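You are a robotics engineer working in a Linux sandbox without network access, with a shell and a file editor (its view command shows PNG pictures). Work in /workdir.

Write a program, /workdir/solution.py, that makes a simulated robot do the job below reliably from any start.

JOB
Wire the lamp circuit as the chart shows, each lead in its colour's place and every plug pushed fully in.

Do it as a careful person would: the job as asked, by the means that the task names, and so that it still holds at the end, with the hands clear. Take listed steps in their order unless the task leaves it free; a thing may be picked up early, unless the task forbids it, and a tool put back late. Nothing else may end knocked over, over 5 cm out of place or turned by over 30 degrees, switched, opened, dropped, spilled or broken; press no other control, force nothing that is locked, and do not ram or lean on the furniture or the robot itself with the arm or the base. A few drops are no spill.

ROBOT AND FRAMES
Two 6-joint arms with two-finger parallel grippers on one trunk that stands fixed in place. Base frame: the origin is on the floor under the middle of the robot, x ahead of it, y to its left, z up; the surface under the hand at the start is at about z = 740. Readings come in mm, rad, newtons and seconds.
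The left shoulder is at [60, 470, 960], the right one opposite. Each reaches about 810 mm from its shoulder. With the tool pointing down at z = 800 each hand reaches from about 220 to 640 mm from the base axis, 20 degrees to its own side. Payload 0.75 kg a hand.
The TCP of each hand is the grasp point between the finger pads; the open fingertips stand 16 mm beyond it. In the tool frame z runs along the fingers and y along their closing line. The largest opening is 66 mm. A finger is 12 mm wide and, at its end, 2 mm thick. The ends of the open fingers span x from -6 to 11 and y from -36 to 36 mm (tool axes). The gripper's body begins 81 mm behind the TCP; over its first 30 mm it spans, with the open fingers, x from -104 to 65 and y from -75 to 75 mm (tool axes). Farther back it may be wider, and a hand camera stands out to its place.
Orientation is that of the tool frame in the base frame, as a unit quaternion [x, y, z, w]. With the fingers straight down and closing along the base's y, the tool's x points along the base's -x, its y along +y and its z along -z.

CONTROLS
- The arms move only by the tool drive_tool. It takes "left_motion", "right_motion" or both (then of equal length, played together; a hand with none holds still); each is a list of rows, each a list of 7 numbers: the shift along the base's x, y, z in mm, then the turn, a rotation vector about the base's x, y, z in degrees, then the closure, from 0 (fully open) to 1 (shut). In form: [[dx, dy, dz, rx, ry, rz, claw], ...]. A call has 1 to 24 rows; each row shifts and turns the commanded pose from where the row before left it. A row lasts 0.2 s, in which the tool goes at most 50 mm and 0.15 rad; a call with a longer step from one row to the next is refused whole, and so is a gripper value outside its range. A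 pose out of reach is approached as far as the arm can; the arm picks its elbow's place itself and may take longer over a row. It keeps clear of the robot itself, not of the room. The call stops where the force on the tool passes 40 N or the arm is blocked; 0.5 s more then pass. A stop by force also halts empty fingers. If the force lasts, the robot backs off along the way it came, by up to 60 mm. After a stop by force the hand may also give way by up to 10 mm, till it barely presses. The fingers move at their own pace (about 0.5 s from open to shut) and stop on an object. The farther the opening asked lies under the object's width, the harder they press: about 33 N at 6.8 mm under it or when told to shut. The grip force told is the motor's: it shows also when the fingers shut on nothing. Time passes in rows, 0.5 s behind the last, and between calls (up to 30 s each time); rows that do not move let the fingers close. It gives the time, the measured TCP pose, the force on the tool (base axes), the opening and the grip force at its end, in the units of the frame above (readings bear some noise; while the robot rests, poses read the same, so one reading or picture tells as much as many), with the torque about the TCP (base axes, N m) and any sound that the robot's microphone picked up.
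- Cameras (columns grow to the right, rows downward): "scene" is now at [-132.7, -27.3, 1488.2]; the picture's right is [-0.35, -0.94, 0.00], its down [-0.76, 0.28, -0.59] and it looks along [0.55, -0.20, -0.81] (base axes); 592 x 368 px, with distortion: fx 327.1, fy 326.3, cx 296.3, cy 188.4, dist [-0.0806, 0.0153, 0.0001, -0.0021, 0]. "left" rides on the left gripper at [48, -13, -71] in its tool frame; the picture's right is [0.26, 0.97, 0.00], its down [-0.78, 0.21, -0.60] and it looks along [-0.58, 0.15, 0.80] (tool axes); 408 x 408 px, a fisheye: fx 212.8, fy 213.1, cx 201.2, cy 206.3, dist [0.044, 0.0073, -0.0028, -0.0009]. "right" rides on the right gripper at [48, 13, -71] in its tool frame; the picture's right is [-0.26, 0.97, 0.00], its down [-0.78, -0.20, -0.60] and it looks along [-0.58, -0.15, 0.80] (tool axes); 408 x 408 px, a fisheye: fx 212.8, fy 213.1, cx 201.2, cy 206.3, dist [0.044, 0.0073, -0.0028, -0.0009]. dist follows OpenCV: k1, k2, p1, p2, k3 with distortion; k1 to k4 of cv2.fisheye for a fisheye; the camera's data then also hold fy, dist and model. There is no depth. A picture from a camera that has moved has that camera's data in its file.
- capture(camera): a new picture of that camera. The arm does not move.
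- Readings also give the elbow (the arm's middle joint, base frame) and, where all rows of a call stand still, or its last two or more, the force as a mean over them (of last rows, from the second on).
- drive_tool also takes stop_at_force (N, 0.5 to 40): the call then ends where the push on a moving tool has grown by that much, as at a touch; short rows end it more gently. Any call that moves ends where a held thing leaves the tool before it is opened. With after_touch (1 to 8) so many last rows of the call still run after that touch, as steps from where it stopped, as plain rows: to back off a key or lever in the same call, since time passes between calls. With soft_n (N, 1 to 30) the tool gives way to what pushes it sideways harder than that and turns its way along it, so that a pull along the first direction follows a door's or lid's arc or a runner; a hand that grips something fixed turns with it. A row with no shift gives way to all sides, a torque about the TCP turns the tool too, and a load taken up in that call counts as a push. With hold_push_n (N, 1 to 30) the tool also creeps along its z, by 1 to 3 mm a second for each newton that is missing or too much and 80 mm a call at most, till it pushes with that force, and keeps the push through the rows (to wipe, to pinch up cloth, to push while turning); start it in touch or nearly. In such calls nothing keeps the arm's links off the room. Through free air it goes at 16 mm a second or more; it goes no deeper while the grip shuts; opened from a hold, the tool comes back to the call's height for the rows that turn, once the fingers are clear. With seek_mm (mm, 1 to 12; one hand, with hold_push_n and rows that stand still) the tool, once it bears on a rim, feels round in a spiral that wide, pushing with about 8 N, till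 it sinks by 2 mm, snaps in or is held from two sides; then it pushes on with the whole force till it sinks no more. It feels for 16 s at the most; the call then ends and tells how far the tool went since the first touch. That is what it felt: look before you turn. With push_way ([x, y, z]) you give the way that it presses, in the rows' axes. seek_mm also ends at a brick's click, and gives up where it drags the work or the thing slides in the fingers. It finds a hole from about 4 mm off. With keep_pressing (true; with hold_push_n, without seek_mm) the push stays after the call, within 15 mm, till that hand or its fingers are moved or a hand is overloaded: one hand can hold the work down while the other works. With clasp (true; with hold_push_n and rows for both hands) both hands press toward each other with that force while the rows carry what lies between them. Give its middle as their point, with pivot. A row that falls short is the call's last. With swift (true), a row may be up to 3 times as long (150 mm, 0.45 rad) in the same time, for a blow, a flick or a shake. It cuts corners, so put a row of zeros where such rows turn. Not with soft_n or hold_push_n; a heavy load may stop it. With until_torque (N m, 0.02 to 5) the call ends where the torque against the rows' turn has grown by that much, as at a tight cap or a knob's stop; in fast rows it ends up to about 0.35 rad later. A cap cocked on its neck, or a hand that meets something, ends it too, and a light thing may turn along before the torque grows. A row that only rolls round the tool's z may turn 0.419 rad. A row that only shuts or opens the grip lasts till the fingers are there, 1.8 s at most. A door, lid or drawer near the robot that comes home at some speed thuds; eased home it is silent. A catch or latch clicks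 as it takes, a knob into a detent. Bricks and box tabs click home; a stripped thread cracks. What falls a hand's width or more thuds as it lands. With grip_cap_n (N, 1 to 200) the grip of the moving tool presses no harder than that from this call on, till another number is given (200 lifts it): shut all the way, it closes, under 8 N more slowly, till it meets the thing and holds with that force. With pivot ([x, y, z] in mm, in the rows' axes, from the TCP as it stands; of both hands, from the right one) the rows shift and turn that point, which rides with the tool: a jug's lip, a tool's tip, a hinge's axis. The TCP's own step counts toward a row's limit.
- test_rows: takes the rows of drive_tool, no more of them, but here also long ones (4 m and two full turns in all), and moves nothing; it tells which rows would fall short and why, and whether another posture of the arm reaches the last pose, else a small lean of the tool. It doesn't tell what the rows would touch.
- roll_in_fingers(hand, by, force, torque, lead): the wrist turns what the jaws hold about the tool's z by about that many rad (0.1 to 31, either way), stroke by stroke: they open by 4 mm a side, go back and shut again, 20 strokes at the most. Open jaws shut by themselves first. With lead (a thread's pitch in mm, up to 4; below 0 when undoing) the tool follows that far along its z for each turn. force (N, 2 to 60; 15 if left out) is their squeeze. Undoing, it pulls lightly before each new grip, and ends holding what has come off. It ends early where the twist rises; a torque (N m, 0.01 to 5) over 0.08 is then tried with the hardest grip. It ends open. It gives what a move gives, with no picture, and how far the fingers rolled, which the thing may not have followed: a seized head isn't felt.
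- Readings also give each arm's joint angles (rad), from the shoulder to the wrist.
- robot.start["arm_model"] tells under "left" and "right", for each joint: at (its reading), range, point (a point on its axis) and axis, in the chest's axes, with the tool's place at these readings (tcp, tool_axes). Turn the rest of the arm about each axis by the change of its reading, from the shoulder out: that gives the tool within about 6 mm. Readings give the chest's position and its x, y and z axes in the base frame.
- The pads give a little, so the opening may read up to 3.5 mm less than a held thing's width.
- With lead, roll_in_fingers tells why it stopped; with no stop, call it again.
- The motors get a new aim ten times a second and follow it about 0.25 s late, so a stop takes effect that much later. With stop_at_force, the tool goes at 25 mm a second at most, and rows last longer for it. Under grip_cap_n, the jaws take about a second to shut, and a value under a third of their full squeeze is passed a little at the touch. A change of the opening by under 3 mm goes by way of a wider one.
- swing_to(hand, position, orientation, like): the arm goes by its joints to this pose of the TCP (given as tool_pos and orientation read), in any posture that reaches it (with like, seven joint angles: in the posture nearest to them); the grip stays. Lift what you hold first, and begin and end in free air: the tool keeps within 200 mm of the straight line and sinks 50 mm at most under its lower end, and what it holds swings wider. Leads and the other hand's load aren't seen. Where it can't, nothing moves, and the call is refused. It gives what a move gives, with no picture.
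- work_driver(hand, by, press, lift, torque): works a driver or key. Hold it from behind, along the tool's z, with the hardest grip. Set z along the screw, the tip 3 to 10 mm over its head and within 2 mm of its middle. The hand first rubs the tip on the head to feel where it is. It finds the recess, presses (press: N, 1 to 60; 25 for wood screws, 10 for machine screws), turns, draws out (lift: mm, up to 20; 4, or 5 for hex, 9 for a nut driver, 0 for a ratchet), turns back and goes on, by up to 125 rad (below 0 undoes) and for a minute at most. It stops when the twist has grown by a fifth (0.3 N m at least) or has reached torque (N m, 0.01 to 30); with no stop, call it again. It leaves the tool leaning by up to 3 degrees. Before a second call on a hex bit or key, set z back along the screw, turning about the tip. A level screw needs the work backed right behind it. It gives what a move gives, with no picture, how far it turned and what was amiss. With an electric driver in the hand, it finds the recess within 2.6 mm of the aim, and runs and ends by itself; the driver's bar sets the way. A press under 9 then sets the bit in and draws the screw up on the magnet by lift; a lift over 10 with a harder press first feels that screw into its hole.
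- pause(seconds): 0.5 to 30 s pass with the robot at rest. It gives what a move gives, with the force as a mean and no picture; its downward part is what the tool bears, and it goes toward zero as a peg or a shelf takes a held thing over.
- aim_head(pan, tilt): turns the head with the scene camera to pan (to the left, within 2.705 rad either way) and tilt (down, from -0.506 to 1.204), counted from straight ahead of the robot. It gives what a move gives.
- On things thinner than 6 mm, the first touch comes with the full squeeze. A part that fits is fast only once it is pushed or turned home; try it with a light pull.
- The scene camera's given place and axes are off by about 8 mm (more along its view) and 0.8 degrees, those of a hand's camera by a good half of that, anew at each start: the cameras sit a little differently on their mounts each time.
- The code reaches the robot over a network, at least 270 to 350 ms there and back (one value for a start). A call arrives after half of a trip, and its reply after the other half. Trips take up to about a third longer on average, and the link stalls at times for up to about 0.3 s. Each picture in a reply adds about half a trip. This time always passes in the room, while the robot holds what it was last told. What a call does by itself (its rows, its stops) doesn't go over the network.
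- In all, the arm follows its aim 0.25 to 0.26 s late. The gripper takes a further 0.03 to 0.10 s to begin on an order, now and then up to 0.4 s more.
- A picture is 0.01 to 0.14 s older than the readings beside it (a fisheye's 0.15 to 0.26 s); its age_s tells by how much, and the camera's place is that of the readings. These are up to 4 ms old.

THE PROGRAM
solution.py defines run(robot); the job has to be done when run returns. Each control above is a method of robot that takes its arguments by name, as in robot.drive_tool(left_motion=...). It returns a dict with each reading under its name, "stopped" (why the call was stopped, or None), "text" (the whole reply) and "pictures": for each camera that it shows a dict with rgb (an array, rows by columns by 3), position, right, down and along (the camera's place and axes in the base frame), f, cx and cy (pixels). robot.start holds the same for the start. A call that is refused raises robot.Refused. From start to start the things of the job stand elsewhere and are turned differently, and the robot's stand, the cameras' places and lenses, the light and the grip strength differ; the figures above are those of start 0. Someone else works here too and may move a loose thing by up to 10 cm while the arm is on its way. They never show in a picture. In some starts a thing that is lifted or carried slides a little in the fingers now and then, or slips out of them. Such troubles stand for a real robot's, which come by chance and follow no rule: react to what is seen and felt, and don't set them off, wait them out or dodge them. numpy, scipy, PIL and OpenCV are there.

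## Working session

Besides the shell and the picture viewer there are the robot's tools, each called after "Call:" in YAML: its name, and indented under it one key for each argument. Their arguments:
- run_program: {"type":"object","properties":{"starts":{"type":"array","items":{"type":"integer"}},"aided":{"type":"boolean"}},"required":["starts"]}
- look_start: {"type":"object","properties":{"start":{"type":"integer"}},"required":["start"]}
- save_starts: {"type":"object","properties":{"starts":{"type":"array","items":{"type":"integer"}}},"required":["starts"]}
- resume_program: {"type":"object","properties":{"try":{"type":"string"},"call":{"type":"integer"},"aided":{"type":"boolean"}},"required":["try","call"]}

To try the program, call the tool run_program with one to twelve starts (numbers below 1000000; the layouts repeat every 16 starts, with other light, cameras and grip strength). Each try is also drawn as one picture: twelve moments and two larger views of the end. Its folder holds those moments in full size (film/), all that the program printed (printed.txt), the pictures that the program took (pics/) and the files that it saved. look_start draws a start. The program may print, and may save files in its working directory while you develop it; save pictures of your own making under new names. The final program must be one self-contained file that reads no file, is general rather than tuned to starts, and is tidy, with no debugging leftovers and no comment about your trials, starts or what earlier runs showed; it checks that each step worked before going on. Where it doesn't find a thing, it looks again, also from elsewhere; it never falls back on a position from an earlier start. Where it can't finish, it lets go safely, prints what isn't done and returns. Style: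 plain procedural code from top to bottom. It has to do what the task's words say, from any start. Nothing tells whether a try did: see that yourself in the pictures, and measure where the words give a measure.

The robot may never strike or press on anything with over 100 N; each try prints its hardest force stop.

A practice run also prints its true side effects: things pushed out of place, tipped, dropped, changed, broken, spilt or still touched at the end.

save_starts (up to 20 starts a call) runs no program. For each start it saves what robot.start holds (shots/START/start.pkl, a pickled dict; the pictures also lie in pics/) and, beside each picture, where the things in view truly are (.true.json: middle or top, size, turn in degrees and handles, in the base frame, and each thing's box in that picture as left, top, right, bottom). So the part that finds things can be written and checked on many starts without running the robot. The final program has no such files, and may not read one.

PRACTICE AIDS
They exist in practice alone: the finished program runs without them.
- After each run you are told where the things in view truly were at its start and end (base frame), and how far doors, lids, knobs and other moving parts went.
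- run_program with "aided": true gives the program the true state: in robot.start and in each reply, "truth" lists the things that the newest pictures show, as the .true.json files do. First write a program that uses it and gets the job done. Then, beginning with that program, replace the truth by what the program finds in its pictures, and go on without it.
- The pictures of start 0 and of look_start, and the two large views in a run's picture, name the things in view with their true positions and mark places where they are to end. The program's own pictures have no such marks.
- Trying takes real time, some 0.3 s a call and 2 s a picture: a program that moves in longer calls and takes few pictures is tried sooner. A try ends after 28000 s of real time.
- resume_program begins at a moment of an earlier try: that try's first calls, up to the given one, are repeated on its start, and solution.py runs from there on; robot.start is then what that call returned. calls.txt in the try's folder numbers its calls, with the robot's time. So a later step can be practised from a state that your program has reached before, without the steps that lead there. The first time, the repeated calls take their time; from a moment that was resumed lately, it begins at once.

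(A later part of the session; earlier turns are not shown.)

```bash
cd /workdir; cat parts/a0_const.py parts/b_see.py
```

```text
TABLE = 740.0
BARE_WOOD = np.mgrid[280:420:5, -200:200:5, TABLE:TABLE + 1][..., 0].transpose(1, 2, 0)
SOCKET_HEIGHT = 42.0
RED, BLACK, YELLOW, BLUE = (125, 25, 15), (22, 19, 15), (150, 110, 12), (30, 55, 105)
BOXES = [
    SimpleNamespace(name="switch", width=104, height=80, pitch=44, rings=(YELLOW, YELLOW), face=(130, 118, 90),
                    lid=(0.09, 0.26, 0.49)),
    SimpleNamespace(name="supply", width=130, height=110, pitch=48, rings=(RED, BLACK), face=(30, 42, 58),
                    lid=(-0.95, -0.5, 0.15)),
    SimpleNamespace(name="ammeter", width=130, height=125, pitch=48, rings=(RED, BLACK), face=(62, 57, 52),
                    lid=(-0.14, 0.08, 0.44)),
    SimpleNamespace(name="lamp", width=104, height=80, pitch=44, rings=(BLUE, BLUE), face=(34, 58, 32),
                    lid=(-0.72, -0.13, -0.09))]
BOX_DEPTH = 120.0
RING_RADII = [2.2, 3.0, 7.7, 8.2]
SOCKETS = [(box, right) for box in range(4) for right in (0, 1)]
JOINT_DROOP = [0, -0.012, 0.02, 0, -0.03, 0]
COLOURS = ("red", "blue", "yellow", "black")
# How much of the red, green and blue light each of the chart's inks takes from the paper.
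INKS = {"red": (0.45, 0.9, 1), "blue": (1, 0.85, 0.55), "yellow": (0.3, 0.45, 1), "black": (0.87, 0.9, 1)}
AGAINST_WOOD = {"red": (-0.7, 0.7, 0), "blue": (0.5, 0, -0.5), "yellow": (0, 0, 1.5), "pin": (1, 0, -1)}
# Pin, body, relief and cable as sections: place behind the tip, half width, radius of the corners.
PLUG = [[(0, 1.35, 1.35), (5.5, 1.8, 1.8), (16.5, 1.8, 1.8)],
        [(16.5, 5.1, 2.3), (17.1, 5.7, 2.9), (45.8, 5.7, 2.9), (46.4, 5.1, 2.3)],
        [(46.4, 4.9, 4.9), (59.3, 2.6, 2.6)], [(59.3, 2, 2), (66, 2, 2)]]
PIN = 16.5
PIN_DROOP = np.array([0, 0.6])
HALO = {"red": 0.2, "blue": 0.3, "yellow": 1.1, "black": 0.35, "pin": -0.1}
LYING_SPREAD = np.array([4, 3, 1.5, 0.02, 0.03, 0.15])
HELD_SPREAD = np.array([2.5, 0.4, 2.0, 0.02, 0.06, 0.015])
SEATED_SPREAD = np.array([4, 3, 1.0, 0.1, 0.02, 0.1])
OPENING = 25.0
# Ways to hold a plug: the hand's tilt, and how far the pin's tip stands ahead of the TCP.
GRIPS = [(20, 36), (15, 38), (25, 35), (10, 42), (30, 35), (20, 40)]
# Where to hold a plug that is only to be moved aside: body, its front, relief, cable.
HANDLES = [36, 26, 54, 66]
CROWDED = 0.012
UP = np.array([0.0, 0.0, 1.0])
DECK = (185, 840)


def project(camera, points):
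    """Pixels of points given in the camera's axes."""
    x, y, z = np.moveaxis(points, -1, 0)
    k = camera["dist"]
    if camera["model"] == "fisheye":
        r = np.hypot(x, y) + 1e-9
        t = np.arctan2(r, z)
        s = t * np.polyval([k[3], k[2], k[1], k[0], 1], t * t) / r
        u, v = x * s, y * s
    else:
        a, b = x / z, y / z
        r2 = a * a + b * b
        s = np.polyval([k[4], k[1], k[0], 1], r2)
        u = a * s + 2 * k[2] * a * b + k[3] * (r2 + 2 * a * a)
        v = b * s + k[2] * (r2 + 2 * b * b) + 2 * k[3] * a * b
    return np.stack([camera["f"] * u + camera["cx"], camera["fy"] * v + camera["cy"]], -1)


def pixels(camera, eye, points):
    return project(camera, (points - eye[:3, 3]) @ eye[:3, :3])


def sample(image, uv):
    uv = uv.astype(np.float32)
    return cv2.remap(image, uv[..., 0], uv[..., 1], cv2.INTER_LINEAR)


def picture(w, name):
    camera = dict(w.robot.capture(camera=name)["pictures"][name])
    camera["image"] = camera["rgb"].astype(np.float32)
    camera["log"] = np.log(camera["image"] + 10)
    return camera


def table_grid(xs, ys, z):
    x, y = np.meshgrid(xs, ys, indexing="ij")
    return np.stack([x, y, np.full(x.shape, z)], -1)


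def find_boxes(camera):
    """Middles of the boxes, from the colours of their lids in a scene picture; None if one is missing."""
    eye = given_eye(camera)
    wood = np.median(sample(camera["log"], pixels(camera, eye, BARE_WOOD)), (0, 1))
    middles = []
    for box in BOXES:
        grid = table_grid(np.arange(300, 780, 2), np.arange(-600, 600, 2), TABLE + box.height)
        d = sample(camera["log"], pixels(camera, eye, grid)) - wood - np.float32(box.lid)
        light = d.mean(2, keepdims=True)
        like = np.exp(-((d - light) ** 2).sum(2) / 0.1 ** 2 - (light[..., 0] / 0.22) ** 2)
        across = box.width // 2 | 1
        inner, outer = cv2.blur(like, (across, 61)), cv2.blur(like, (across + 16, 77))
        score = 2 * inner - outer * (across + 16) * 77 / (across * 61)
        best = np.unravel_index(score.argmax(), score.shape)
        if score[best] < 0.3:
            return None
        middles.append(grid[best][:2])
    return np.array(middles)


def read_chart(camera, middles):
    """The colour for each socket, from the eight wires that leave the terminals on the chart; None if unclear."""
    x, y = middles.mean(0)
    ys, zs = np.meshgrid(y - np.arange(-245, 245, 1.5), TABLE + np.arange(120, 420, 2))
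    chart = sample(camera["log"], pixels(camera, given_eye(camera), np.stack([0 * ys + x + 85, ys, zs], -1)))
    paper = cv2.morphologyEx(chart, cv2.MORPH_CLOSE, np.ones((1, 15), np.uint8))
    white = paper.min(2) > np.median(paper.min(2)) - 0.25
    ink = cv2.blur(paper - chart, (5, 3))
    upright = cv2.erode(ink.max(2) * white, np.ones((3, 1), np.uint8))
    inks = np.array([INKS[colour] / np.linalg.norm(INKS[colour]) for colour in COLOURS])
    readings = []
    for row, line in zip(ink, upright):
        colours = tuple(COLOURS[(inks @ row[i]).argmax()] for i in find_peaks(line, prominence=0.3, distance=12)[0])
        if sorted(colours) == sorted(COLOURS * 2):
            readings.append(colours)
    best = max(readings, key=readings.count, default=None)
    return dict(zip(SOCKETS, best)) if readings.count(best) >= 3 else None


def finger_point(width, side, depth, front, outer):
    """A point on one of a finger's long edges, so far behind its end, in the tool frame."""
    x = -(2.1 + 0.354 * depth) if front else 7.5 + 0.197 * depth
    y = 1.59 + 0.435 * depth if outer else 0.09 + 0.092 * depth
    return np.array([x, side * (width / 2 + y), 16 - depth])


def finger_outline(width, mount):
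    """Points on the fingers' outline, its direction there, and points inside it."""
    points, ways, insides = [], [], []
    for side in (1, -1):
        edges = [((2, False, True), (22, False, True), 14)]
        if side * mount[1, 3] < width / 2:
            edges += [((2, True, False), (32, True, False), 14), ((0, True, False), (0, False, False), 5)]
        else:
            edges += [((2, False, False), (22, False, False), 14)]
        for a, b, n in edges:
            a, b = finger_point(width, side, *a), finger_point(width, side, *b)
            points += list(np.linspace(a, b, n))
            ways += [(b - a) / np.linalg.norm(b - a)] * n
            insides += [[1.8, side * (width / 2 + 2.5), 6]] * n
    return np.array(points), np.array(ways), np.array(insides)


def outline_pixels(camera, eye, outline):
    """Pixels of an outline and its outward normals there."""
    points, ways, insides = outline
    uv = pixels(camera, eye, points)
    normals = (pixels(camera, eye, points + ways) - uv)[:, ::-1] * [-1, 1]
    normals /= np.linalg.norm(normals, axis=1)[:, None]
    return uv, normals * np.sign(((uv - pixels(camera, eye, insides)) * normals).sum(1))[:, None]


def trace_edges(image, uv, normals, reach, least):
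    """The steepest rise of the image along each normal, and whether it is a clear one."""
    along = np.arange(-reach - 2, reach + 2.01, 0.25)
    profile = sample(image, uv[:, None] + along[None, :, None] * normals[:, None])
    slope = gaussian_filter1d(profile, 3, axis=1, order=1) * 4
    i, j = np.arange(len(uv)), slope[:, 8:-8].argmax(1) + 8
    a, b, c = slope[i, j - 1], slope[i, j], slope[i, j + 1]
    clear = (b >= a) & (b >= c) & (b > least)
    shift = along[j] + 0.125 * (a - c) / np.minimum(a - 2 * b + c, -1e-6)
    return uv + normals * (shift * clear)[:, None], clear


def robust(e):
    return np.sign(e) * np.sqrt(np.log1p(e * e))


def fit_mount(nominal, views):
    """The hand camera's true place on the tool, from the fingers in (picture, opening) views; None if unsure."""
    def mount(v):
        return pose(nominal[:3, 3] + v[:3], turn(v[3:]) @ nominal[:3, :3])

    span = np.arange(-12, 12.1, 0.8)
    shifts = np.stack(np.meshgrid(span, span, np.arange(-16, 16.1, 2)), -1).reshape(-1, 3) @ nominal[:3, :3].T
    camera, width = views[0]
    outline = finger_outline(width, nominal)
    normals = outline_pixels(camera, nominal, outline)[1]
    smooth = cv2.GaussianBlur(camera["log"].mean(2), (0, 0), 1.5)
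    slopes = np.dstack([cv2.Sobel(smooth, -1, 1, 0), cv2.Sobel(smooth, -1, 0, 1)]) / 8
    rise = (sample(slopes, pixels(camera, nominal, outline[0] - shifts[:, None])) * normals).sum(2)
    v = np.r_[shifts[np.minimum(rise, 0.15).mean(1).argmax()], 0, 0, 0]
    for reach in (4, 3, 2):
        found = []
        for camera, width in views:
            outline = finger_outline(width, mount(v))
            uv, normals = outline_pixels(camera, mount(v), outline)
            edge, clear = trace_edges(camera["image"].mean(2), uv, normals, reach, 6)
            found.append((camera, outline[0][clear], edge[clear], normals[clear], clear.mean()))

        def misfit(v):
            return np.concatenate([((pixels(c, mount(v), p) - e) * n).sum(1) for c, p, e, n, _ in found])

        v = least_squares(lambda v: np.r_[robust(misfit(v) / 0.5), v[:3] / 6, v[3:] / 0.006], v, x_scale="jac").x
    sure = min(f[4] for f in found) > 0.6 and np.median(np.abs(misfit(v))) < 0.4
    return mount(v) if sure else None


def cover(mask, camera, eye, corners):
    """Blank what a convex body with these corners hides."""
    corners = np.asarray(corners, float)
    lines = corners[:, None, None] + np.linspace(0, 1, 7)[:, None] * (corners[None] - corners[:, None])[:, :, None]
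    for line in pixels(camera, eye, lines):
        hull = cv2.convexHull(np.round(line.reshape(-1, 2) * 8).astype(np.int32))
        cv2.fillConvexPoly(mask, hull, 0, shift=3)


def free_view(camera, mount, width):
    """1 where the hand camera sees past the gripper."""
    rows, columns = camera["image"].shape[:2]
    mask = np.zeros((rows, columns), np.uint8)
    cv2.circle(mask, (int(camera["cx"]), int(camera["cy"])), 232, 1, -1)
    for side in (1, -1):
        for depths, bulge in (((0, 45), 0), ((45, 70), 45), ((70, 95), 60)):
            corners = [finger_point(width, side, d, front, outer) + np.array([0, side, 0]) * bulge * outer * (d > 45)
                       for d in depths for front in (True, False) for outer in (True, False)]
            cover(mask, camera, mount, corners)
    mask[rows - 25:] = 0
    return cv2.erode(mask, np.ones((5, 5), np.uint8), borderValue=0).astype(np.float32)
```

```bash
cd /workdir; cat parts/c_ring.py parts/d_plug.py
```

```text
def socket_pose(state, socket):
    """Frame of socket (box, 0 for left or 1 for right): at its mouth, x into the box."""
    box, right = socket
    x, y, yaw = state[48 + 3 * box:51 + 3 * box]
    R = turn([0, 0, yaw])
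    return pose(R @ [-BOX_DEPTH / 2, (0.5 - right) * BOXES[box].pitch, SOCKET_HEIGHT] + [x, y, TABLE], R)


def start_estimate(w, middles):
    """One Kalman state for both arms' errors and the boxes' places."""
    w.state = np.r_[np.zeros(48), np.c_[middles, np.zeros(4)].ravel()]
    w.spread = np.diag(np.r_[ARM_SPREAD, ARM_SPREAD, [5, 5, 0.06] * 4] ** 2)
    w.spread[48:, 48:] += np.kron(np.ones((4, 4)), np.diag([20.0, 14.0, 0.0]) ** 2)
    for first, arm in zip((0, 24), w.arms):
        arm.part = slice(first, first + 24)
        arm.errors = w.state[arm.part]
        arm.errors[:6] = JOINT_DROOP
        arm.seen_at = arm.q


def loosen_box(w, box, shift, yaw):
    part = slice(48 + 3 * box, 51 + 3 * box)
    w.spread[part, part] += np.diag([shift, shift, yaw]) ** 2


def ring_template(face, colour, scale, blur):
    n = 2 * int(10.5 * scale) + 1
    span = (np.arange(4 * n) - (4 * n - 1) / 2) / 4 / scale
    zone = np.searchsorted(RING_RADII, np.hypot(*np.meshgrid(span, span)))
    fine = np.float32([(30, 22, 15), (85, 75, 60), colour, (125, 115, 95), face])[zone]
    return cv2.GaussianBlur(cv2.resize(fine, (n, n), interpolation=cv2.INTER_AREA), (0, 0), blur * scale)


def masked_match(image, weight, template):
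    """Normalised correlation over the weighted pixels, and the share of the template that they cover."""
    def slide(a, b):
        return cv2.matchTemplate(np.ascontiguousarray(a, np.float32), np.ascontiguousarray(b, np.float32), cv2.TM_CCORR)

    span = np.linspace(-1, 1, len(template))
    disc = np.float32(np.hypot(*np.meshgrid(span, span)) <= 1.05)
    count = slide(weight, disc) + 1e-3
    both, first, second = 0, 0, 0
    for a, b in zip(np.moveaxis(image - image.mean((0, 1)), 2, 0), np.moveaxis(template - template.mean((0, 1)), 2, 0)):
        sum_a, sum_b = slide(weight * a, disc), slide(weight, disc * b)
        both += slide(weight * a, disc * b) - sum_a * sum_b / count
        first += slide(weight * a * a, disc) - sum_a ** 2 / count
        second += slide(weight, disc * b * b) - sum_b ** 2 / count
    return both / np.sqrt(np.maximum(first * second, 1e4)), count / disc.sum()


def find_ring(camera, eye, mask, frame, socket, reach):
    """Pixel of a socket's ring within reach (mm) of the frame, with the match's quality; None if not there."""
    box = BOXES[socket[0]]
    scale, ample, least = (1.5, 0.8, 0.45) if reach > 12 else (3, 0.6, 0.35) if reach > 6 else (3, 0.25, 0.25)
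    span = np.arange(-int((12 + reach) * scale), int((12 + reach) * scale) + 1) / scale
    y, z = np.meshgrid(span, span)
    uv = pixels(camera, eye, carry(frame, np.stack([0 * y, y, z], -1)))
    patch, weight = sample(camera["image"], uv), sample(mask, uv)
    blur = 0.9 * np.linalg.norm(frame[:3, 3] - eye[:3, 3]) / camera["f"]
    best = None
    for size in (0.8, 0.9, 1, 1.1, 1.22) if reach > 12 else (1,):
        template = ring_template(box.face, box.rings[socket[1]], scale * size, blur)
        score, share = masked_match(patch, weight, template)
        merit = np.where(share > least, score - 0.4 * np.maximum(ample - share, 0), -1)[1:-1, 1:-1]
        i, j = np.unravel_index(merit.argmax(), merit.shape)
        around = score[i:i + 3, j:j + 3]
        if merit[i, j] < 0.75 or around[1, 1] < around.max() or best and around[1, 1] < best[1]:
            continue
        slope = np.array([around[1, 2] - around[1, 0], around[2, 1] - around[0, 1]]) / 2
        twist = (around[2, 2] + around[0, 0] - around[0, 2] - around[2, 0]) / 4
        bend = np.array([[around[1] @ [1, -2, 1], twist], [twist, around[:, 1] @ [1, -2, 1]]])
        spot = span[np.array([j, i]) + 1 + len(template) // 2] - np.clip(np.linalg.solve(bend, slope), -1, 1) / scale
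        best = pixels(camera, eye, carry(frame, np.r_[0, spot])), around[1, 1], share[i + 1, j + 1]
    return best


def sight_model(w, arm, camera, socket):
    """Where the estimate puts a socket in the picture, and how that changes with the state."""
    def predict(state):
        return pixels(camera, true_pose(arm, arm.q, state[arm.part]) @ arm.mount, socket_pose(state, socket)[:3, 3])

    uv, slopes = predict(w.state), np.zeros((2, len(w.state)))
    for i in np.r_[arm.part, 48 + 3 * socket[0]:51 + 3 * socket[0]]:
        slopes[:, i] = (predict(w.state + 1e-4 * (np.arange(len(w.state)) == i)) - uv) / 1e-4
    return uv, slopes


def sight_sockets(w, arm, camera, mask, sockets):
    """Correct the estimate by the rings in a hand's picture; gives the sockets that were seen."""
    joints = np.arange(arm.part.start, arm.part.start + 6)
    w.spread[joints, joints] += (0.0004 + 0.004 * np.minimum(np.abs(arm.q - arm.seen_at), 0.3)) ** 2
    arm.seen_at = arm.q
    seen = []
    for socket in sorted(sockets, key=lambda s: BOXES[s[0]].rings[s[1]] != RED):
        eye, frame = tool(arm) @ arm.mount, socket_pose(w.state, socket)
        ray = frame[:3, 3] - eye[:3, 3]
        distance = np.linalg.norm(ray)
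        if distance > 300 or ray @ frame[:3, 0] < 0.48 * distance or ray @ eye[:3, 2] < 0.5 * distance:
            continue
        uv, slopes = sight_model(w, arm, camera, socket)
        doubt = slopes @ w.spread @ slopes.T
        reach = 2 + 3.5 * np.sqrt(np.linalg.eigvalsh(doubt)[1]) * distance / camera["f"]
        red = BOXES[socket[0]].rings[socket[1]] == RED
        ring = find_ring(camera, eye, mask, frame, socket, min(reach, 75 if red else 24)) if red or reach < 42 else None
        if ring is None:
            continue
        noise = np.eye(2) * ((0.2 + 1.5 * max(0, 0.92 - ring[1])) / ring[2] + 0.01 * reach) ** 2
        if (ring[0] - uv) @ np.linalg.solve(doubt + noise + np.eye(2) * 0.25, ring[0] - uv) > 20:
            continue
        before = w.state.copy()
        for _ in range(3 if reach > 8 else 1):
            uv, slopes = sight_model(w, arm, camera, socket)
            gain = w.spread @ slopes.T @ np.linalg.inv(slopes @ w.spread @ slopes.T + noise)
            w.state[:] = before + gain @ (ring[0] - uv + slopes @ (w.state - before))
        w.spread -= gain @ slopes @ w.spread
        seen.append(socket)
    return seen


def sight_seated(w, socket, plug):
    """Correct the estimate of a box by a plug that sticks in it."""
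    frame, first = socket_pose(w.state, socket), 48 + 3 * socket[0]
    lever = frame[:2, 3] - w.state[first:first + 2]
    slopes = np.zeros((3, len(w.state)))
    slopes[:, first:first + 3] = [[1, 0, -lever[1]], [0, 1, lever[0]], [0, 0, 1]]
    gain = w.spread @ slopes.T @ np.linalg.inv(slopes @ w.spread @ slopes.T + np.diag([4, 1.5, 0.025]) ** 2)
    w.state += gain @ np.r_[(carry(plug, [-PIN, 0, 0]) - frame[:3, 3])[:2], heading_of(plug) - heading_of(frame)]
    w.spread -= gain @ slopes @ w.spread


def ramp(value, low, high):
    return np.clip((value - low) / (high - low), 0, 1)


def likeness(tint, colour):
    """0 to 1 for how much pixels, given as log ratios to the wood, look like a lead of this colour."""
    warm, yellow, light = tint[..., 0] - tint[..., 1], tint[..., 1] - tint[..., 2], tint.mean(-1)
    if colour == "red":
        return ramp(warm, 0.25, 0.55)
    if colour == "yellow":
        return ramp(yellow, 0.2, 0.5) * ramp(warm, 0.45, 0.25)
    if colour == "blue":
        return ramp(warm + yellow, -0.6, -1.0)
    return ramp(light, -0.45, -0.8) * ramp(warm, 0.35, 0.15) * ramp(warm + yellow, -1.05, -0.8) * ramp(yellow, 0.45, 0.25)


def wood_tint(view, points):
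    """The picture as log ratios to the wood at these points of the table."""
    uv = pixels(view.camera, view.eye, points)
    colours = sample(view.camera["log"], uv)
    wooden = (sample(view.mask, uv) > 0.5) & (colours[..., 0] - colours[..., 2] > 0.3)
    return view.camera["log"] - np.median(colours[wooden] if wooden.any() else colours[0], 0)


def solid(sections):
    """Corners of a bar with rounded square sections, in the plug's frame: at its tip, x along the pin."""
    angles = np.radians(np.add.outer([0, 90, 180, 270], [1, 30, 60, 89]).ravel())
    ways = np.c_[np.cos(angles), np.sin(angles)]
    return np.vstack([np.c_[np.full(16, -back), np.sign(ways) * (half - radius) + ways * radius]
                      for back, half, radius in sections])


def plug_outline(camera, eye, mask, plug, with_pin):
    """Visible points of a plug's outline, their pixels and outward normals, and the part that each is on."""
    hulls, rows = [], []
    for part, sections in enumerate(PLUG):
        corners = solid(sections)
        uv = pixels(camera, eye, carry(plug, corners))
        order = cv2.convexHull(uv.astype(np.float32), returnPoints=False)[:, 0]
        hulls.append(uv[order].astype(np.float32))
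        loop = np.c_[corners, uv][np.r_[order, order[0]]]
        length = np.r_[0, np.linalg.norm(np.diff(loop[:, 3:], axis=0), axis=1).cumsum()]
        at = np.arange(0, length[-1], 1.0 if part == 0 else 1.5)
        points = np.transpose([np.interp(at, length, column) for column in loop.T[:3]])
        uv = pixels(camera, eye, carry(plug, points))
        normals = (np.roll(uv, -1, 0) - np.roll(uv, 1, 0))[:, ::-1] * [1, -1]
        rows.append(np.c_[points, uv, normals / np.linalg.norm(normals, axis=1)[:, None], np.full(len(at), part)])
    rows = np.vstack(rows[0 if with_pin else 1:3])
    beyond = rows[:, 3:5] + 2 * rows[:, 5:7]
    free = [all(cv2.pointPolygonTest(hull, tuple(b), True) < -1 for hull in hulls) for b in beyond]
    rows = rows[np.array(free) & (sample(mask, rows[None, :, 3:5])[0] > 0.99)]
    return rows[:, :3], rows[:, 3:5], rows[:, 5:7], rows[:, 7].astype(int)


def against_wood(camera, colour):
    """A picture that rises from a part of this colour to the wood around it."""
    image = camera["image"]
    if colour == "black":
        return 0.8 * np.ptp(image, axis=2) + 0.3 * image.mean(2)
    return image / (image.sum(2, keepdims=True) + 30) * 300 @ np.float32(AGAINST_WOOD[colour])


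def fit_plug(camera, eye, mask, colour, guess, spread, with_pin=True):
    """Pose of a plug near the guess, from its outline against the wood, and the share of the outline that fits."""
    def place(v):
        return guess @ pose([-30, 0, 0]) @ pose(v[:3] * spread[:3], turn(v[3:] * spread[3:])) @ pose([30, 0, 0])

    images = [against_wood(camera, "pin"), against_wood(camera, colour)]
    v = np.zeros(6)
    for reach in (7, 5, 3, 2.5, 2.5):
        points, uv, normals, parts = plug_outline(camera, eye, mask, place(v), with_pin)
        if len(points) < 20:
            return guess, 0.0
        (pin, pin_clear), (edge, clear) = [trace_edges(image, uv, normals, reach, 2.5) for image in images]
        edge, clear = np.where(parts[:, None] == 0, pin, edge), np.where(parts == 0, pin_clear & (reach < 4), clear)

        slopes = np.transpose([((pixels(camera, eye, carry(place(v + 0.01 * e), points)) - uv) * normals).sum(1) / 0.01
                               for e in np.eye(6)])[clear]
        wanted = (((edge - uv) * normals).sum(1) - np.where(parts == 0, HALO["pin"], HALO[colour]))[clear]
        change = np.zeros(6)
        for scale in np.geomspace(reach, 0.25 * reach, 6):
            weights = 0.5 / (scale ** 2 + (wanted - slopes @ change) ** 2)
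            change = np.linalg.solve(slopes.T * weights @ slopes + np.eye(6), slopes.T * weights @ wanted - v)
        v = v + change
    return place(v), (np.abs(wanted - slopes @ change) < 0.9).sum() / len(points)


def lying(x, y, heading):
    """Pose of a plug whose body's middle lies there on the table."""
    return pose([x, y, TABLE + 6], turn([0, 0, heading])) @ pose([30, 0, 0])


def middle(plug):
    return carry(plug, [-30, 0, 0])


def level(plug):
    return lying(*middle(plug)[:2], heading_of(plug))


def opening_at(ahead):
    return OPENING if ahead < 50 else 17.0


def plug_kernels(headings, cell):
    """For each heading, weights that favour a plug's body and relief on bare table."""
    x, y = np.meshgrid(*[np.arange(-22, 23) * cell] * 2, indexing="ij")
    kernels = []
    for heading in headings:
        a, b = x * np.cos(heading) + y * np.sin(heading), np.abs(y * np.cos(heading) - x * np.sin(heading))
        zones = [(1.0, (np.abs(a) < 14) & (b < 5.5)), (0.3, (np.abs(a + 24) < 7) & (b < 2.5)),
                 (-1.0, (np.abs(a) < 20) & (np.abs(b - 14) < 3)), (-0.4, (np.abs(a - 26) < 6) & (b < 7)),
                 (-0.3, (np.abs(a + 27) < 5) & (np.abs(b - 8) < 2.5))]
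        kernels.append(sum(gain * zone / zone.sum() for gain, zone in zones).ravel())
    return np.float32(kernels)


def spot_plugs(view, colour, xs, ys):
    """Rough poses of what look like plugs of one colour on this part of the table, with their scores."""
    cell, headings = 1.5, np.radians(np.arange(-180, 180, 10))
    grid = table_grid(np.arange(*xs, cell), np.arange(*ys, cell), TABLE + 7)
    uv = pixels(view.camera, view.eye, grid)
    like = np.float32(likeness(sample(wood_tint(view, grid), uv), colour) * (sample(view.mask, uv) > 0.5))
    spots = cv2.blur(like, (5, 5)) - cv2.blur(like, (25, 25)) > 0.35
    scores = sliding_window_view(np.pad(like, 22), (45, 45))[spots].reshape(-1, 45 * 45) @ plug_kernels(headings, cell).T
    places, plugs = grid[spots], []
    while len(scores) and scores.max() > 0.5:
        spot, heading = np.unravel_index(scores.argmax(), scores.shape)
        plugs.append((lying(*places[spot, :2], headings[heading]), scores.max()))
        scores[np.all(np.abs(carry(np.linalg.inv(plugs[-1][0]), places) + [35, 0, 0]) < [40, 11, 10], axis=1)] = 0
    return plugs


def best_fit(view, eye, colour, guesses, spread, with_pin=True):
    fits = [fit_plug(view.camera, eye, view.mask, colour, guess, spread, with_pin) for guess in guesses]
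    return max(fits, key=lambda fit: fit[1])


def find_plugs(view, colour):
    """Poses of the plugs of one colour that lie on the table, wholly in a hand's picture."""
    plugs = []
    for guess, score in spot_plugs(view, colour, view.eye[0, 3] + [-130, 210], view.eye[1, 3] + [-190, 190]):
        if score > 0.65:
            guesses = guess, lying(*middle(guess)[:2], heading_of(guess) + np.pi)
            plug, share = best_fit(view, view.eye, colour, guesses, LYING_SPREAD)
            axis = pixels(view.camera, view.eye, carry(plug, np.linspace([-22, 0, 0], [-55, 0, 0], 8)))
            if share > 0.5 and sample(view.mask, axis[None]).min() > 0.5:
                plugs.append(plug)
    return plugs


def other_leads(view, colour, plug):
    """1 where the picture shows a lead of another colour, on the wood around this plug."""
    tint = wood_tint(view, carry(plug, table_grid(np.arange(-100, 20, 3), np.arange(-60, 61, 3), -6)))
    likes = {other: likeness(tint, other) for other in COLOURS}
    likes["black"] *= ramp(tint[..., 0] - tint[..., 2], -0.2, -0.35)
    return np.float32(np.max([likes[other] for other in COLOURS if other != colour], 0) * view.mask)


def crowding(view, colour, plug):
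    """For each of the handles, the share of the fingers' landing place that other leads take up in a hand's picture."""
    others = cv2.morphologyEx(other_leads(view, colour, plug), cv2.MORPH_OPEN, np.ones((3, 3), np.uint8))
    shares = []
    for ahead in HANDLES:
        half = opening_at(ahead) / 2 + 4
        landing = np.vstack([table_grid(np.arange(-7, 14) - ahead, np.linspace(-half, half, 31), z) for z in (-3, 6)])
        shares.append(sample(others, pixels(view.camera, view.eye, carry(plug, landing))).mean())
    return np.array(shares)
```

```bash
cd /workdir; cat parts/e_plan.py parts/dev.py; sed -n 1,250p parts/f_act.py
```

```text
def box_pose(w, box):
    x, y, yaw = w.state[48 + 3 * box:51 + 3 * box]
    return pose([x, y, TABLE], turn([0, 0, yaw]))


def box_corners(box, margin):
    return np.array([[x * (BOX_DEPTH / 2 + margin), y * (BOXES[box].width / 2 + margin), z]
                     for x in (-1, 1) for y in (-1, 1) for z in (0, BOXES[box].height)])


def clearance(w, goal, width):
    """Least distance of the gripper at this pose from the boxes and from the robot's deck."""
    fingers = [finger_point(width, side, depth, front, True)
               for side in (1, -1) for depth in range(0, 96, 12) for front in (True, False)]
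    body = [[x, side * y, z] for side in (1, -1)
            for x, y, z in ((-104, 30, -81), (-70, 30, -81), (-40, 75, -81), (40, 75, -81), (70, 30, -90))]
    points = carry(goal, fingers + body)
    least = np.maximum(points[:, 0] - DECK[0], points[:, 2] - DECK[1]).min()
    for box in range(4):
        beyond = np.abs(carry(np.linalg.inv(box_pose(w, box)), points)) - box_corners(box, 0)[-1]
        least = min(least, beyond.max(1).min())
    return least


def strain(w, arm, goal, width=OPENING):
    """How awkward a tool pose is for an arm: over 100 where it is out of the question."""
    room = clearance(w, goal, width)
    q = joints_for(arm, goal, WORK_POSTURE, arm.errors) if room > 3 else None
    if q is None or q[2] < 0.55 or q[4] < 0.15 or np.any(q < arm.limits[:, 0] + 0.06) or np.any(q > arm.limits[:, 1] - 0.06):
        return 1000.0
    return (np.maximum([(q[1] - 1.0) / 0.1, (1.1 - q[2]) / 0.3, (0.5 - q[4]) / 0.15, (10 - room) / 4], 0) ** 2).sum()


def grip_pose(tilt, ahead):
    """Tool pose in the frame of a lying plug, with the fingertips on the table on both sides of it."""
    lean = np.radians(tilt)
    return pose([-ahead, 0, 16 * np.cos(lean) + 7.5 * np.sin(lean) - 6], hand_axes(0, tilt))


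def best_roll(w, arm, socket, grip):
    """Strain and turn about the pin with which an arm best pushes a plug, held so, into a socket."""
    frame, options = socket_pose(w.state, socket), []
    for degrees in (0, 10, 20, 30):
        roll = pose(axes=turn([-arm.side * np.radians(degrees), 0, 0]))
        options.append(((degrees / 15) ** 2 + strain(w, arm, frame @ pose([PIN, 0, 0]) @ roll @ grip), degrees, roll))
    return min(options)[::2]


def pin_hidden(arm, grip):
    """How far (mm) the line from the camera to the pin's far side cuts into the nearer finger."""
    cut = 0
    for x, y, z in np.linspace(np.linalg.inv(grip)[:3, 3], arm.mount[:3, 3], 40):
        front, rear = [finger_point(12, 1, 16 - z, edge, False) for edge in (True, False)]
        if front[0] < x < rear[0]:
            cut = max(cut, abs(y) + 1.5 - rear[1])
    return cut


def plan_grip(w, plug, socket):
    """Cost, arm and grip with which to take a lying plug to its socket."""
    options = []
    for arm in w.arms:
        for rank, (tilt, ahead) in enumerate(GRIPS):
            grip = grip_pose(tilt, ahead)
            cost = 0.2 * rank + pin_hidden(arm, grip) + strain(w, arm, plug @ grip)
            if cost < 100:
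                cost += best_roll(w, arm, socket, grip)[0] + 2 * w.missed.count((socket, arm.name)) + 0.5 * arm.parked
            options.append((cost, arm, grip))
    return min(options, key=lambda option: option[0])


def hindrance(w, socket, colour, plug):
    """0 to 1 for how much the cable that is to hang from a socket would be in the way of a plug of this colour."""
    if w.chart[socket] == colour:
        return 0.0
    ends = [socket_pose(w.state, other)[:2, 3] for other in SOCKETS if w.chart[other] == w.chart[socket]]
    mouth = socket_pose(w.state, socket)[:2, 3]
    half = np.mean(ends, 0)[1] - mouth[1]
    corners = mouth + [[-40, 0], [-100, 0], [-125, 30 * np.sign(half)], [-125, half]]
    cable = np.linspace(corners[:-1], corners[1:], 20)
    return ramp(np.linalg.norm(cable - carry(plug, [-34, 0, 0])[:2], axis=2).min(), 40, 22)


def free_places(w, scene, job, plug, ahead):
    """Places near a plug and towards its socket where it would lie clear of other leads, now and later, with their costs."""
    others = other_leads(scene, job.colour, plug)
    mouths = np.array([socket_pose(w.state, socket)[:2, 3] for socket in SOCKETS])
    around, options = table_grid(np.arange(-66, 0, 2), np.arange(-30, 31, 2), -3), []
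    for x, y, _ in table_grid(np.arange(-96, 97, 8), np.arange(-72, 73, 8), 0).reshape(-1, 3) + middle(plug):
        place, face = lying(x, y, 0), mouths[np.abs(mouths[:, 1] - y).argmin(), 0]
        distance = np.linalg.norm(middle(place) - middle(plug))
        if 295 < x < face - 54 and mouths[-1, 1] - 60 < y < mouths[0, 1] + 40 and distance > 15:
            way = np.linspace(carry(plug, [-ahead, 0, -3]), carry(place, [-ahead, 0, -3]), 50)[None, 8:]
            cost = (25 * sample(others, pixels(scene.camera, scene.eye, carry(place, around))).mean()
                    + 0.7 * sample(others, pixels(scene.camera, scene.eye, way)).max()
                    + distance / 200 + abs(y - mouths[SOCKETS.index(job.socket), 1]) / 100
                    + 2 * max(hindrance(w, socket, job.colour, place) for socket in SOCKETS))
            options.append((cost, place))
    return sorted(options, key=lambda option: option[0])


def plan_move(w, scene, job, plug, crowd):
    """Arm, grip and place with which to move a plug to where it is easier to take; None if there are none."""
    for handle in np.argsort(crowd + 0.003 * np.arange(len(HANDLES))):
        grips = [(arm, grip_pose(tilt, HANDLES[handle]), abs(tilt - 20) / 15 + 0.5 * arm.parked)
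                 for arm in w.arms for tilt in (20, 5, 32, -10, 45)]
        grips = [(cost + strain(w, arm, plug @ grip), arm, grip) for arm, grip, cost in grips]
        grips = [option for option in grips if option[0] < 100]
        for _, place in free_places(w, scene, job, plug, HANDLES[handle])[:120] if grips else []:
            options = [(cost + strain(w, arm, place @ grip), arm, grip) for cost, arm, grip in grips]
            cost, arm, grip = min(options, key=lambda option: option[0])
            if cost < 100 and plan_grip(w, place, job.socket)[0] < 100:
                return arm, grip, place
    return None


def plan(w, scene, job, plug, crowd, aside):
    """Arm and grip for a plug, with a place for it where it can't go straight to its socket; None if there is no way."""
    if not aside and crowd[0] < CROWDED:
        cost, arm, grip = plan_grip(w, plug, job.socket)
        if cost < 100:
            return arm, grip, None
    return plan_move(w, scene, job, plug, crowd)


import pickle as _pickle, traceback as _tb, time as _time
LOG = []
def _pack(r):
    r = dict(r)
    if r.get('pictures'):
        r['pictures'] = {k: dict(c, rgb=cv2.imencode('.png', c['rgb'])[1]) for k, c in r['pictures'].items()}
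    return r
class _Rec:
    def __init__(s, robot):
        s.r = robot; s.start = robot.start; s.Refused = robot.Refused; LOG.append(('start', {}, _pack(robot.start)))
    def __getattr__(s, name):
        def call(**kw):
            try: r = getattr(s.r, name)(**kw)
            except s.Refused as e:
                LOG.append((name, kw, str(e))); raise
            LOG.append((name, kw, _pack(r))); return r
        return call
NOTES = []
def note(tag, **kw): NOTES.append((len(LOG) - 1, tag, kw))
_run = run
def run(robot):
    t = _time.process_time()
    try: _run(_Rec(robot))
    except Exception: print(_tb.format_exc()[-900:])
    _pickle.dump((LOG, NOTES), open('log.pkl', 'wb')); print('cpu', round(_time.process_time() - t))


def closure_for(width):
    return 1 - width / 66


def raised(T, z):
    return shifted(T, UP * max(0, z - T[2, 3]))


def cross_to(w, arm, goal, **options):
    """Go to a pose by a way that stays over the plugs and clear of the boxes."""
    here = tool(arm)
    for z in (825, 860, 900):
        ends = raised(here, z), raised(goal, z)
        d = gap(ends[1], ends[0])
        way = [pose(ends[0][:3, 3] + d[:3] * t, turn(d[3:] * t) @ ends[0][:3, :3]) for t in np.linspace(0, 1, 5)]
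        if min(clearance(w, T, 66) for T in way[1:-1]) > 20:
            break
    return travel(w, arm, way + [goal], **options)


def park_pose(arm):
    return pose([300, 450 * arm.side, 1000], hand_axes(0, 0))


def take_turn(w, arm):
    """Park every arm but this one."""
    for other in w.arms:
        if other is not arm and not other.parked:
            other.parked = cross_to(w, other, park_pose(other))


def look(w, arm):
    """A picture of a hand's camera, which also corrects the estimate; with its place and its free part."""
    camera = picture(w, arm.name)
    mask = free_view(camera, arm.mount, arm.width)
    free = np.ones_like(mask)
    for sections in PLUG if arm.held is not None else []:
        cover(free, camera, arm.mount, carry(arm.held, solid(sections)[::2]))
    free = mask * cv2.erode(free, np.ones((5, 5), np.uint8))
    seen = sight_sockets(w, arm, camera, free, [socket for socket in SOCKETS if socket not in w.seated])
    eye = tool(arm) @ arm.mount
    note('look', arm=arm.name, eye=eye, mount=arm.mount, tool=tool(arm), state=w.state.copy(), seen=seen, held=arm.held, width=arm.width, seated=set(w.seated))  # DEV
    return SimpleNamespace(camera=camera, eye=eye, mask=mask, free=free, seen=seen)


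def bare_table(w, view):
    """The view without the boxes and the plugs that are in them."""
    mask = view.mask.copy()
    for box in range(4):
        cover(mask, view.camera, view.eye, carry(box_pose(w, box), box_corners(box, 5)))
    for socket in w.seated:
        cover(mask, view.camera, view.eye, carry(socket_pose(w.state, socket), solid([(0, 9, 4), (45, 9, 4)])[::2]))
    return SimpleNamespace(camera=view.camera, eye=view.eye, mask=mask)


def view_point(w, arm, point, distance, wishes, width):
    """Bring a point into view between the fingers, at the first (heading, tilt) that suits the arm."""
    ray = np.array([0, 0, 16]) - arm.mount[:3, 3]
    spot = arm.mount[:3, 3] + ray * distance / np.linalg.norm(ray)
    goals = [pose(point, hand_axes(*wish)) @ pose(-spot) for wish in wishes]
    costs = [rank + strain(w, arm, goal, width) + 1000 * (clearance(w, goal, width) < 25) for rank, goal in enumerate(goals)]
    if min(costs) > 100:
        return None
    cross_to(w, arm, goals[np.argmin(costs)], closure=closure_for(width), rest=1)
    return look(w, arm)


def overview(w, with_chart):
    """A picture of the table from the head, the boxes' middles in it and what the chart shows; None if they aren't made out."""
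    for pan, tilt in ((0, 0.85), (0.2, 0.95), (-0.2, 0.75), (0.1, 0.6)):
        w.robot.aim_head(pan=pan, tilt=tilt)
        camera = picture(w, "scene")
        middles = find_boxes(camera)
        chart = read_chart(camera, middles) if with_chart and middles is not None else None
        if chart or middles is not None and not with_chart:
            return SimpleNamespace(camera=camera, middles=middles, chart=chart)
    return None


def survey(w):
    """The table as the head sees it with the arms out of the way; follows boxes that have been moved."""
    take_turn(w, None)
    seen = overview(w, False)
    if seen is None:
        return None
    camera, middles = seen.camera, seen.middles
    boxes = w.state[48:].reshape(4, 3)[:, :2]
    offset = np.median(boxes - middles, 0)
    note('survey', moved=middles + offset - boxes, offset=offset, state=w.state.copy(), seated=set(w.seated))  # DEV
    for box, moved in enumerate(middles + offset - boxes):
        if np.linalg.norm(moved) > 15:
            boxes[box] += moved
            loosen_box(w, box, 5, 0.1)
    mask = np.ones(camera["image"].shape[:2], np.float32)
    return bare_table(w, SimpleNamespace(camera=camera, eye=shifted(given_eye(camera), np.r_[offset, 0]), mask=mask))


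def sticks_out(w, scene, socket):
    """Whether the head sees a plug of the chart's colour stand out from a socket."""
    colour = w.chart[socket]
    lengths = np.arange(-46, -30 if colour == "black" else -6, 2)
    grid = carry(socket_pose(w.state, socket), table_grid(lengths, np.arange(-30, 31), 0))
    tint = sample(wood_tint(scene, BARE_WOOD), pixels(scene.camera, scene.eye, grid))
    profile = gaussian_filter1d((-tint.mean(2) if colour == "black" else likeness(tint, colour)).mean(0), 1.5)
    return (profile[10:-10] - np.maximum(profile[:-20], profile[20:])).max() > 0.1


def learn_mount(w, arm):
    for x, y in ((310, 170), (300, 60), (320, 280)):
        cross_to(w, arm, pose([x, y * arm.side, 810], hand_axes(0, 0)), closure=0, rest=1)
        views = [(picture(w, arm.name), arm.width)]
        drive(w, arm, [], closure=closure_for(OPENING), rest=3)
        mount = fit_mount(arm.mount, views + [(picture(w, arm.name), arm.width)])
        if mount is not None:
            arm.mount = mount
            return True
    return False


def learn_arm(w, arm):
    """Look at the sockets from several postures, till the arm's errors are known."""
    inward = -arm.side
    red, outer, across = ((1, 0), (0, 0), (2, 0)) if arm.side > 0 else ((2, 0), (3, 1), (1, 1))
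    for distance in (230, 200, 260):
        wishes = [(inward * heading, tilt) for heading, tilt in ((0, 25), (20, 25), (0, 10), (35, 30))]
        view = view_point(w, arm, socket_pose(w.state, red)[:3, 3], distance, wishes, 66)
        if view and red in view.seen:
            break
    else:
        return False
    for socket, distance, heading, tilt in ((red, 160, 25, 15), (outer, 220, -20, 10), (outer, 160, 10, 28), (across, 200, 20, 30)):
        wishes = [(inward * heading, tilt), (inward * heading, 15), (inward * 15, 20), (inward * 35, 30)]
        view_point(w, arm, socket_pose(w.state, socket)[:3, 3], distance, wishes, 66)
    return True


def over(plug, grip, height):
    """Tool pose on the way down to a grip."""
    return level(plug) @ pose([-0.2 * height, 0, height]) @ grip


def hover(w, arm, plug, grip):
    goal, closure = over(plug, grip, 48), closure_for(opening_at(-grip[0, 3]))
    if np.linalg.norm(gap(goal, tool(arm))[:3]) < 50:
        travel(w, arm, [over(plug, grip, 64), goal], closure=closure, rest=1)
    else:
        cross_to(w, arm, goal, closure=closure, rest=1)


def pick(w, arm, colour, plug, grip, strict):
    """From over a plug, go down looking at it and shut the fingers; tells whether they shut on something."""
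    target = tool(arm)[:3, 3]
    for height, gain in ((28, 1), (15, 0.8), (6, 0.6), (-1, 0.6)):
        target, last = over(plug, grip, height)[:3, 3], target
        advance(w, arm, target - last + gain * (last - tool(arm)[:3, 3]), step=12, closure=closure_for(opening_at(-grip[0, 3])))
        note('down', e=level(plug)[:3, :3].T @ (tool(arm)[:3, 3] - target), rot=gap(tool(arm), over(plug, grip, 0))[3:], f=arm.force)  # DEV
        if height == 15:
            view, free_force = look(w, arm), arm.force[2]
            plug, share = best_fit(view, view.eye, colour, [level(plug)], LYING_SPREAD)
            note('fit', plug=plug, share=share, colour=colour, crowd=crowding(view, colour, plug))  # DEV
            if share < 0.35 or strict and crowding(view, colour, plug)[0] > 2 * CROWDED:
                return False
    for _ in range(2):
        if arm.force[2] < free_force + 3:
            advance(w, arm, -2.5 * UP)
            note('down', e=level(plug)[:3, :3].T @ (tool(arm)[:3, 3] - target), rot=np.zeros(3), f=arm.force)  # DEV
    look(w, arm)  # DEV
    if tool(arm)[2, 3] > target[2] + 7:
        return False
    arm.held = centred(np.linalg.inv(tool(arm)) @ level(plug))
    shut(w, arm)
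    note('shut', width=arm.width, held=arm.held)  # DEV
    return holds(arm) if strict else 1.5 < arm.width < 14.5


def shut(w, arm):
    if not drive(w, arm, [], closure=1, rest=4):
        drive(w, arm, [], rest=4)


def holds(arm):
    return 9 < arm.width < 13


def centred(held):
    """A plug's pose in the tool frame once the fingers have shut on it."""
    pitch = np.arctan2(held[2, 0], -held[0, 0])
    return pose(middle(held) * [1, 0, 1], turn([0, np.pi + pitch, 0])) @ pose([30, 0, 0])


def release(w, arm):
    drive(w, arm, [], closure=closure_for(OPENING), rest=3)
    arm.held = None
    # The robot drops the command of a hand that it finds blocked, and doesn't always say so.
    if np.linalg.norm(gap(arm.aim, arm.read)[:3]) > 45:
        arm.aim = chain(arm, arm.q + SAG)[0]


def let_go(w, arm):
    release(w, arm)
    travel(w, arm, [shifted(tool(arm), [-12, 0, 48])], rest=1)


def put_down(w, arm, place):
    """Carry what the hand holds low over the table and lay it down."""
    goal = place @ np.linalg.inv(arm.held)
    z = max(tool(arm)[2, 3], goal[2, 3] + 14)
    if arm.width > 1.5 and travel(w, arm, [raised(tool(arm), z), raised(goal, z)], step=15):
        for height in (7, 0, 0):
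            if tool(arm)[2, 3] > goal[2, 3] + height + 2:
                advance(w, arm, goal[:3, 3] + UP * height - tool(arm)[:3, 3], step=10)
            note('lay', e=tool(arm)[:3, 3] - goal[:3, 3], f=arm.force, width=arm.width)  # DEV


def tip(arm):
    return (tool(arm) @ arm.held)[:3, 3]


def see_held(arm, view, colour):
    """How the plug sits in the fingers, even if it has slid or tipped in them; None if it isn't made out."""
    held, share = best_fit(view, arm.mount, colour, [centred(arm.held)], HELD_SPREAD)
    if share < 0.6:
        guesses = [centred(arm.held) @ pose([slide - 34, 0, 0], turn([0, tipped, 0])) @ pose([34, 0, 0])
                   for slide in (-6, 0, 6) for tipped in (-0.5, -0.25, 0, 0.25)]
        other, better = best_fit(view, arm.mount, colour, guesses, HELD_SPREAD)
        held, share = (other, better) if better > share + 0.12 else (held, share)
    note('held', held=held, before=arm.held, share=share, colour=colour)  # DEV
    return held if share > 0.35 else None


def mouth_pose(w, arm, socket, roll):
    """Tool pose with the pin at the socket's mouth, and the line of sight to it then."""
    frame = socket_pose(w.state, socket)
    goal = frame @ roll @ np.linalg.inv(arm.held)
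    sight = goal[:3, :3] @ (arm.held[:3, 3] - arm.mount[:3, 3])
    return goal, sight / (sight @ frame[:3, 0])


def on_approach(sight, before):
    """Shift from the mouth to the way in, so far before it: in line of sight at last, and lower before that."""
    shift = -sight * before
    shift[2] = min(shift[2], 2 + 0.15 * before, 9) if before > 0 else shift[2]
    return shift


def side_step(w, arm, view, socket, roll, widest):
    """The shift across the way in from which the fingers hide least of the ring."""
    frame, (goal, sight) = socket_pose(w.state, socket), mouth_pose(w, arm, socket, roll)
```

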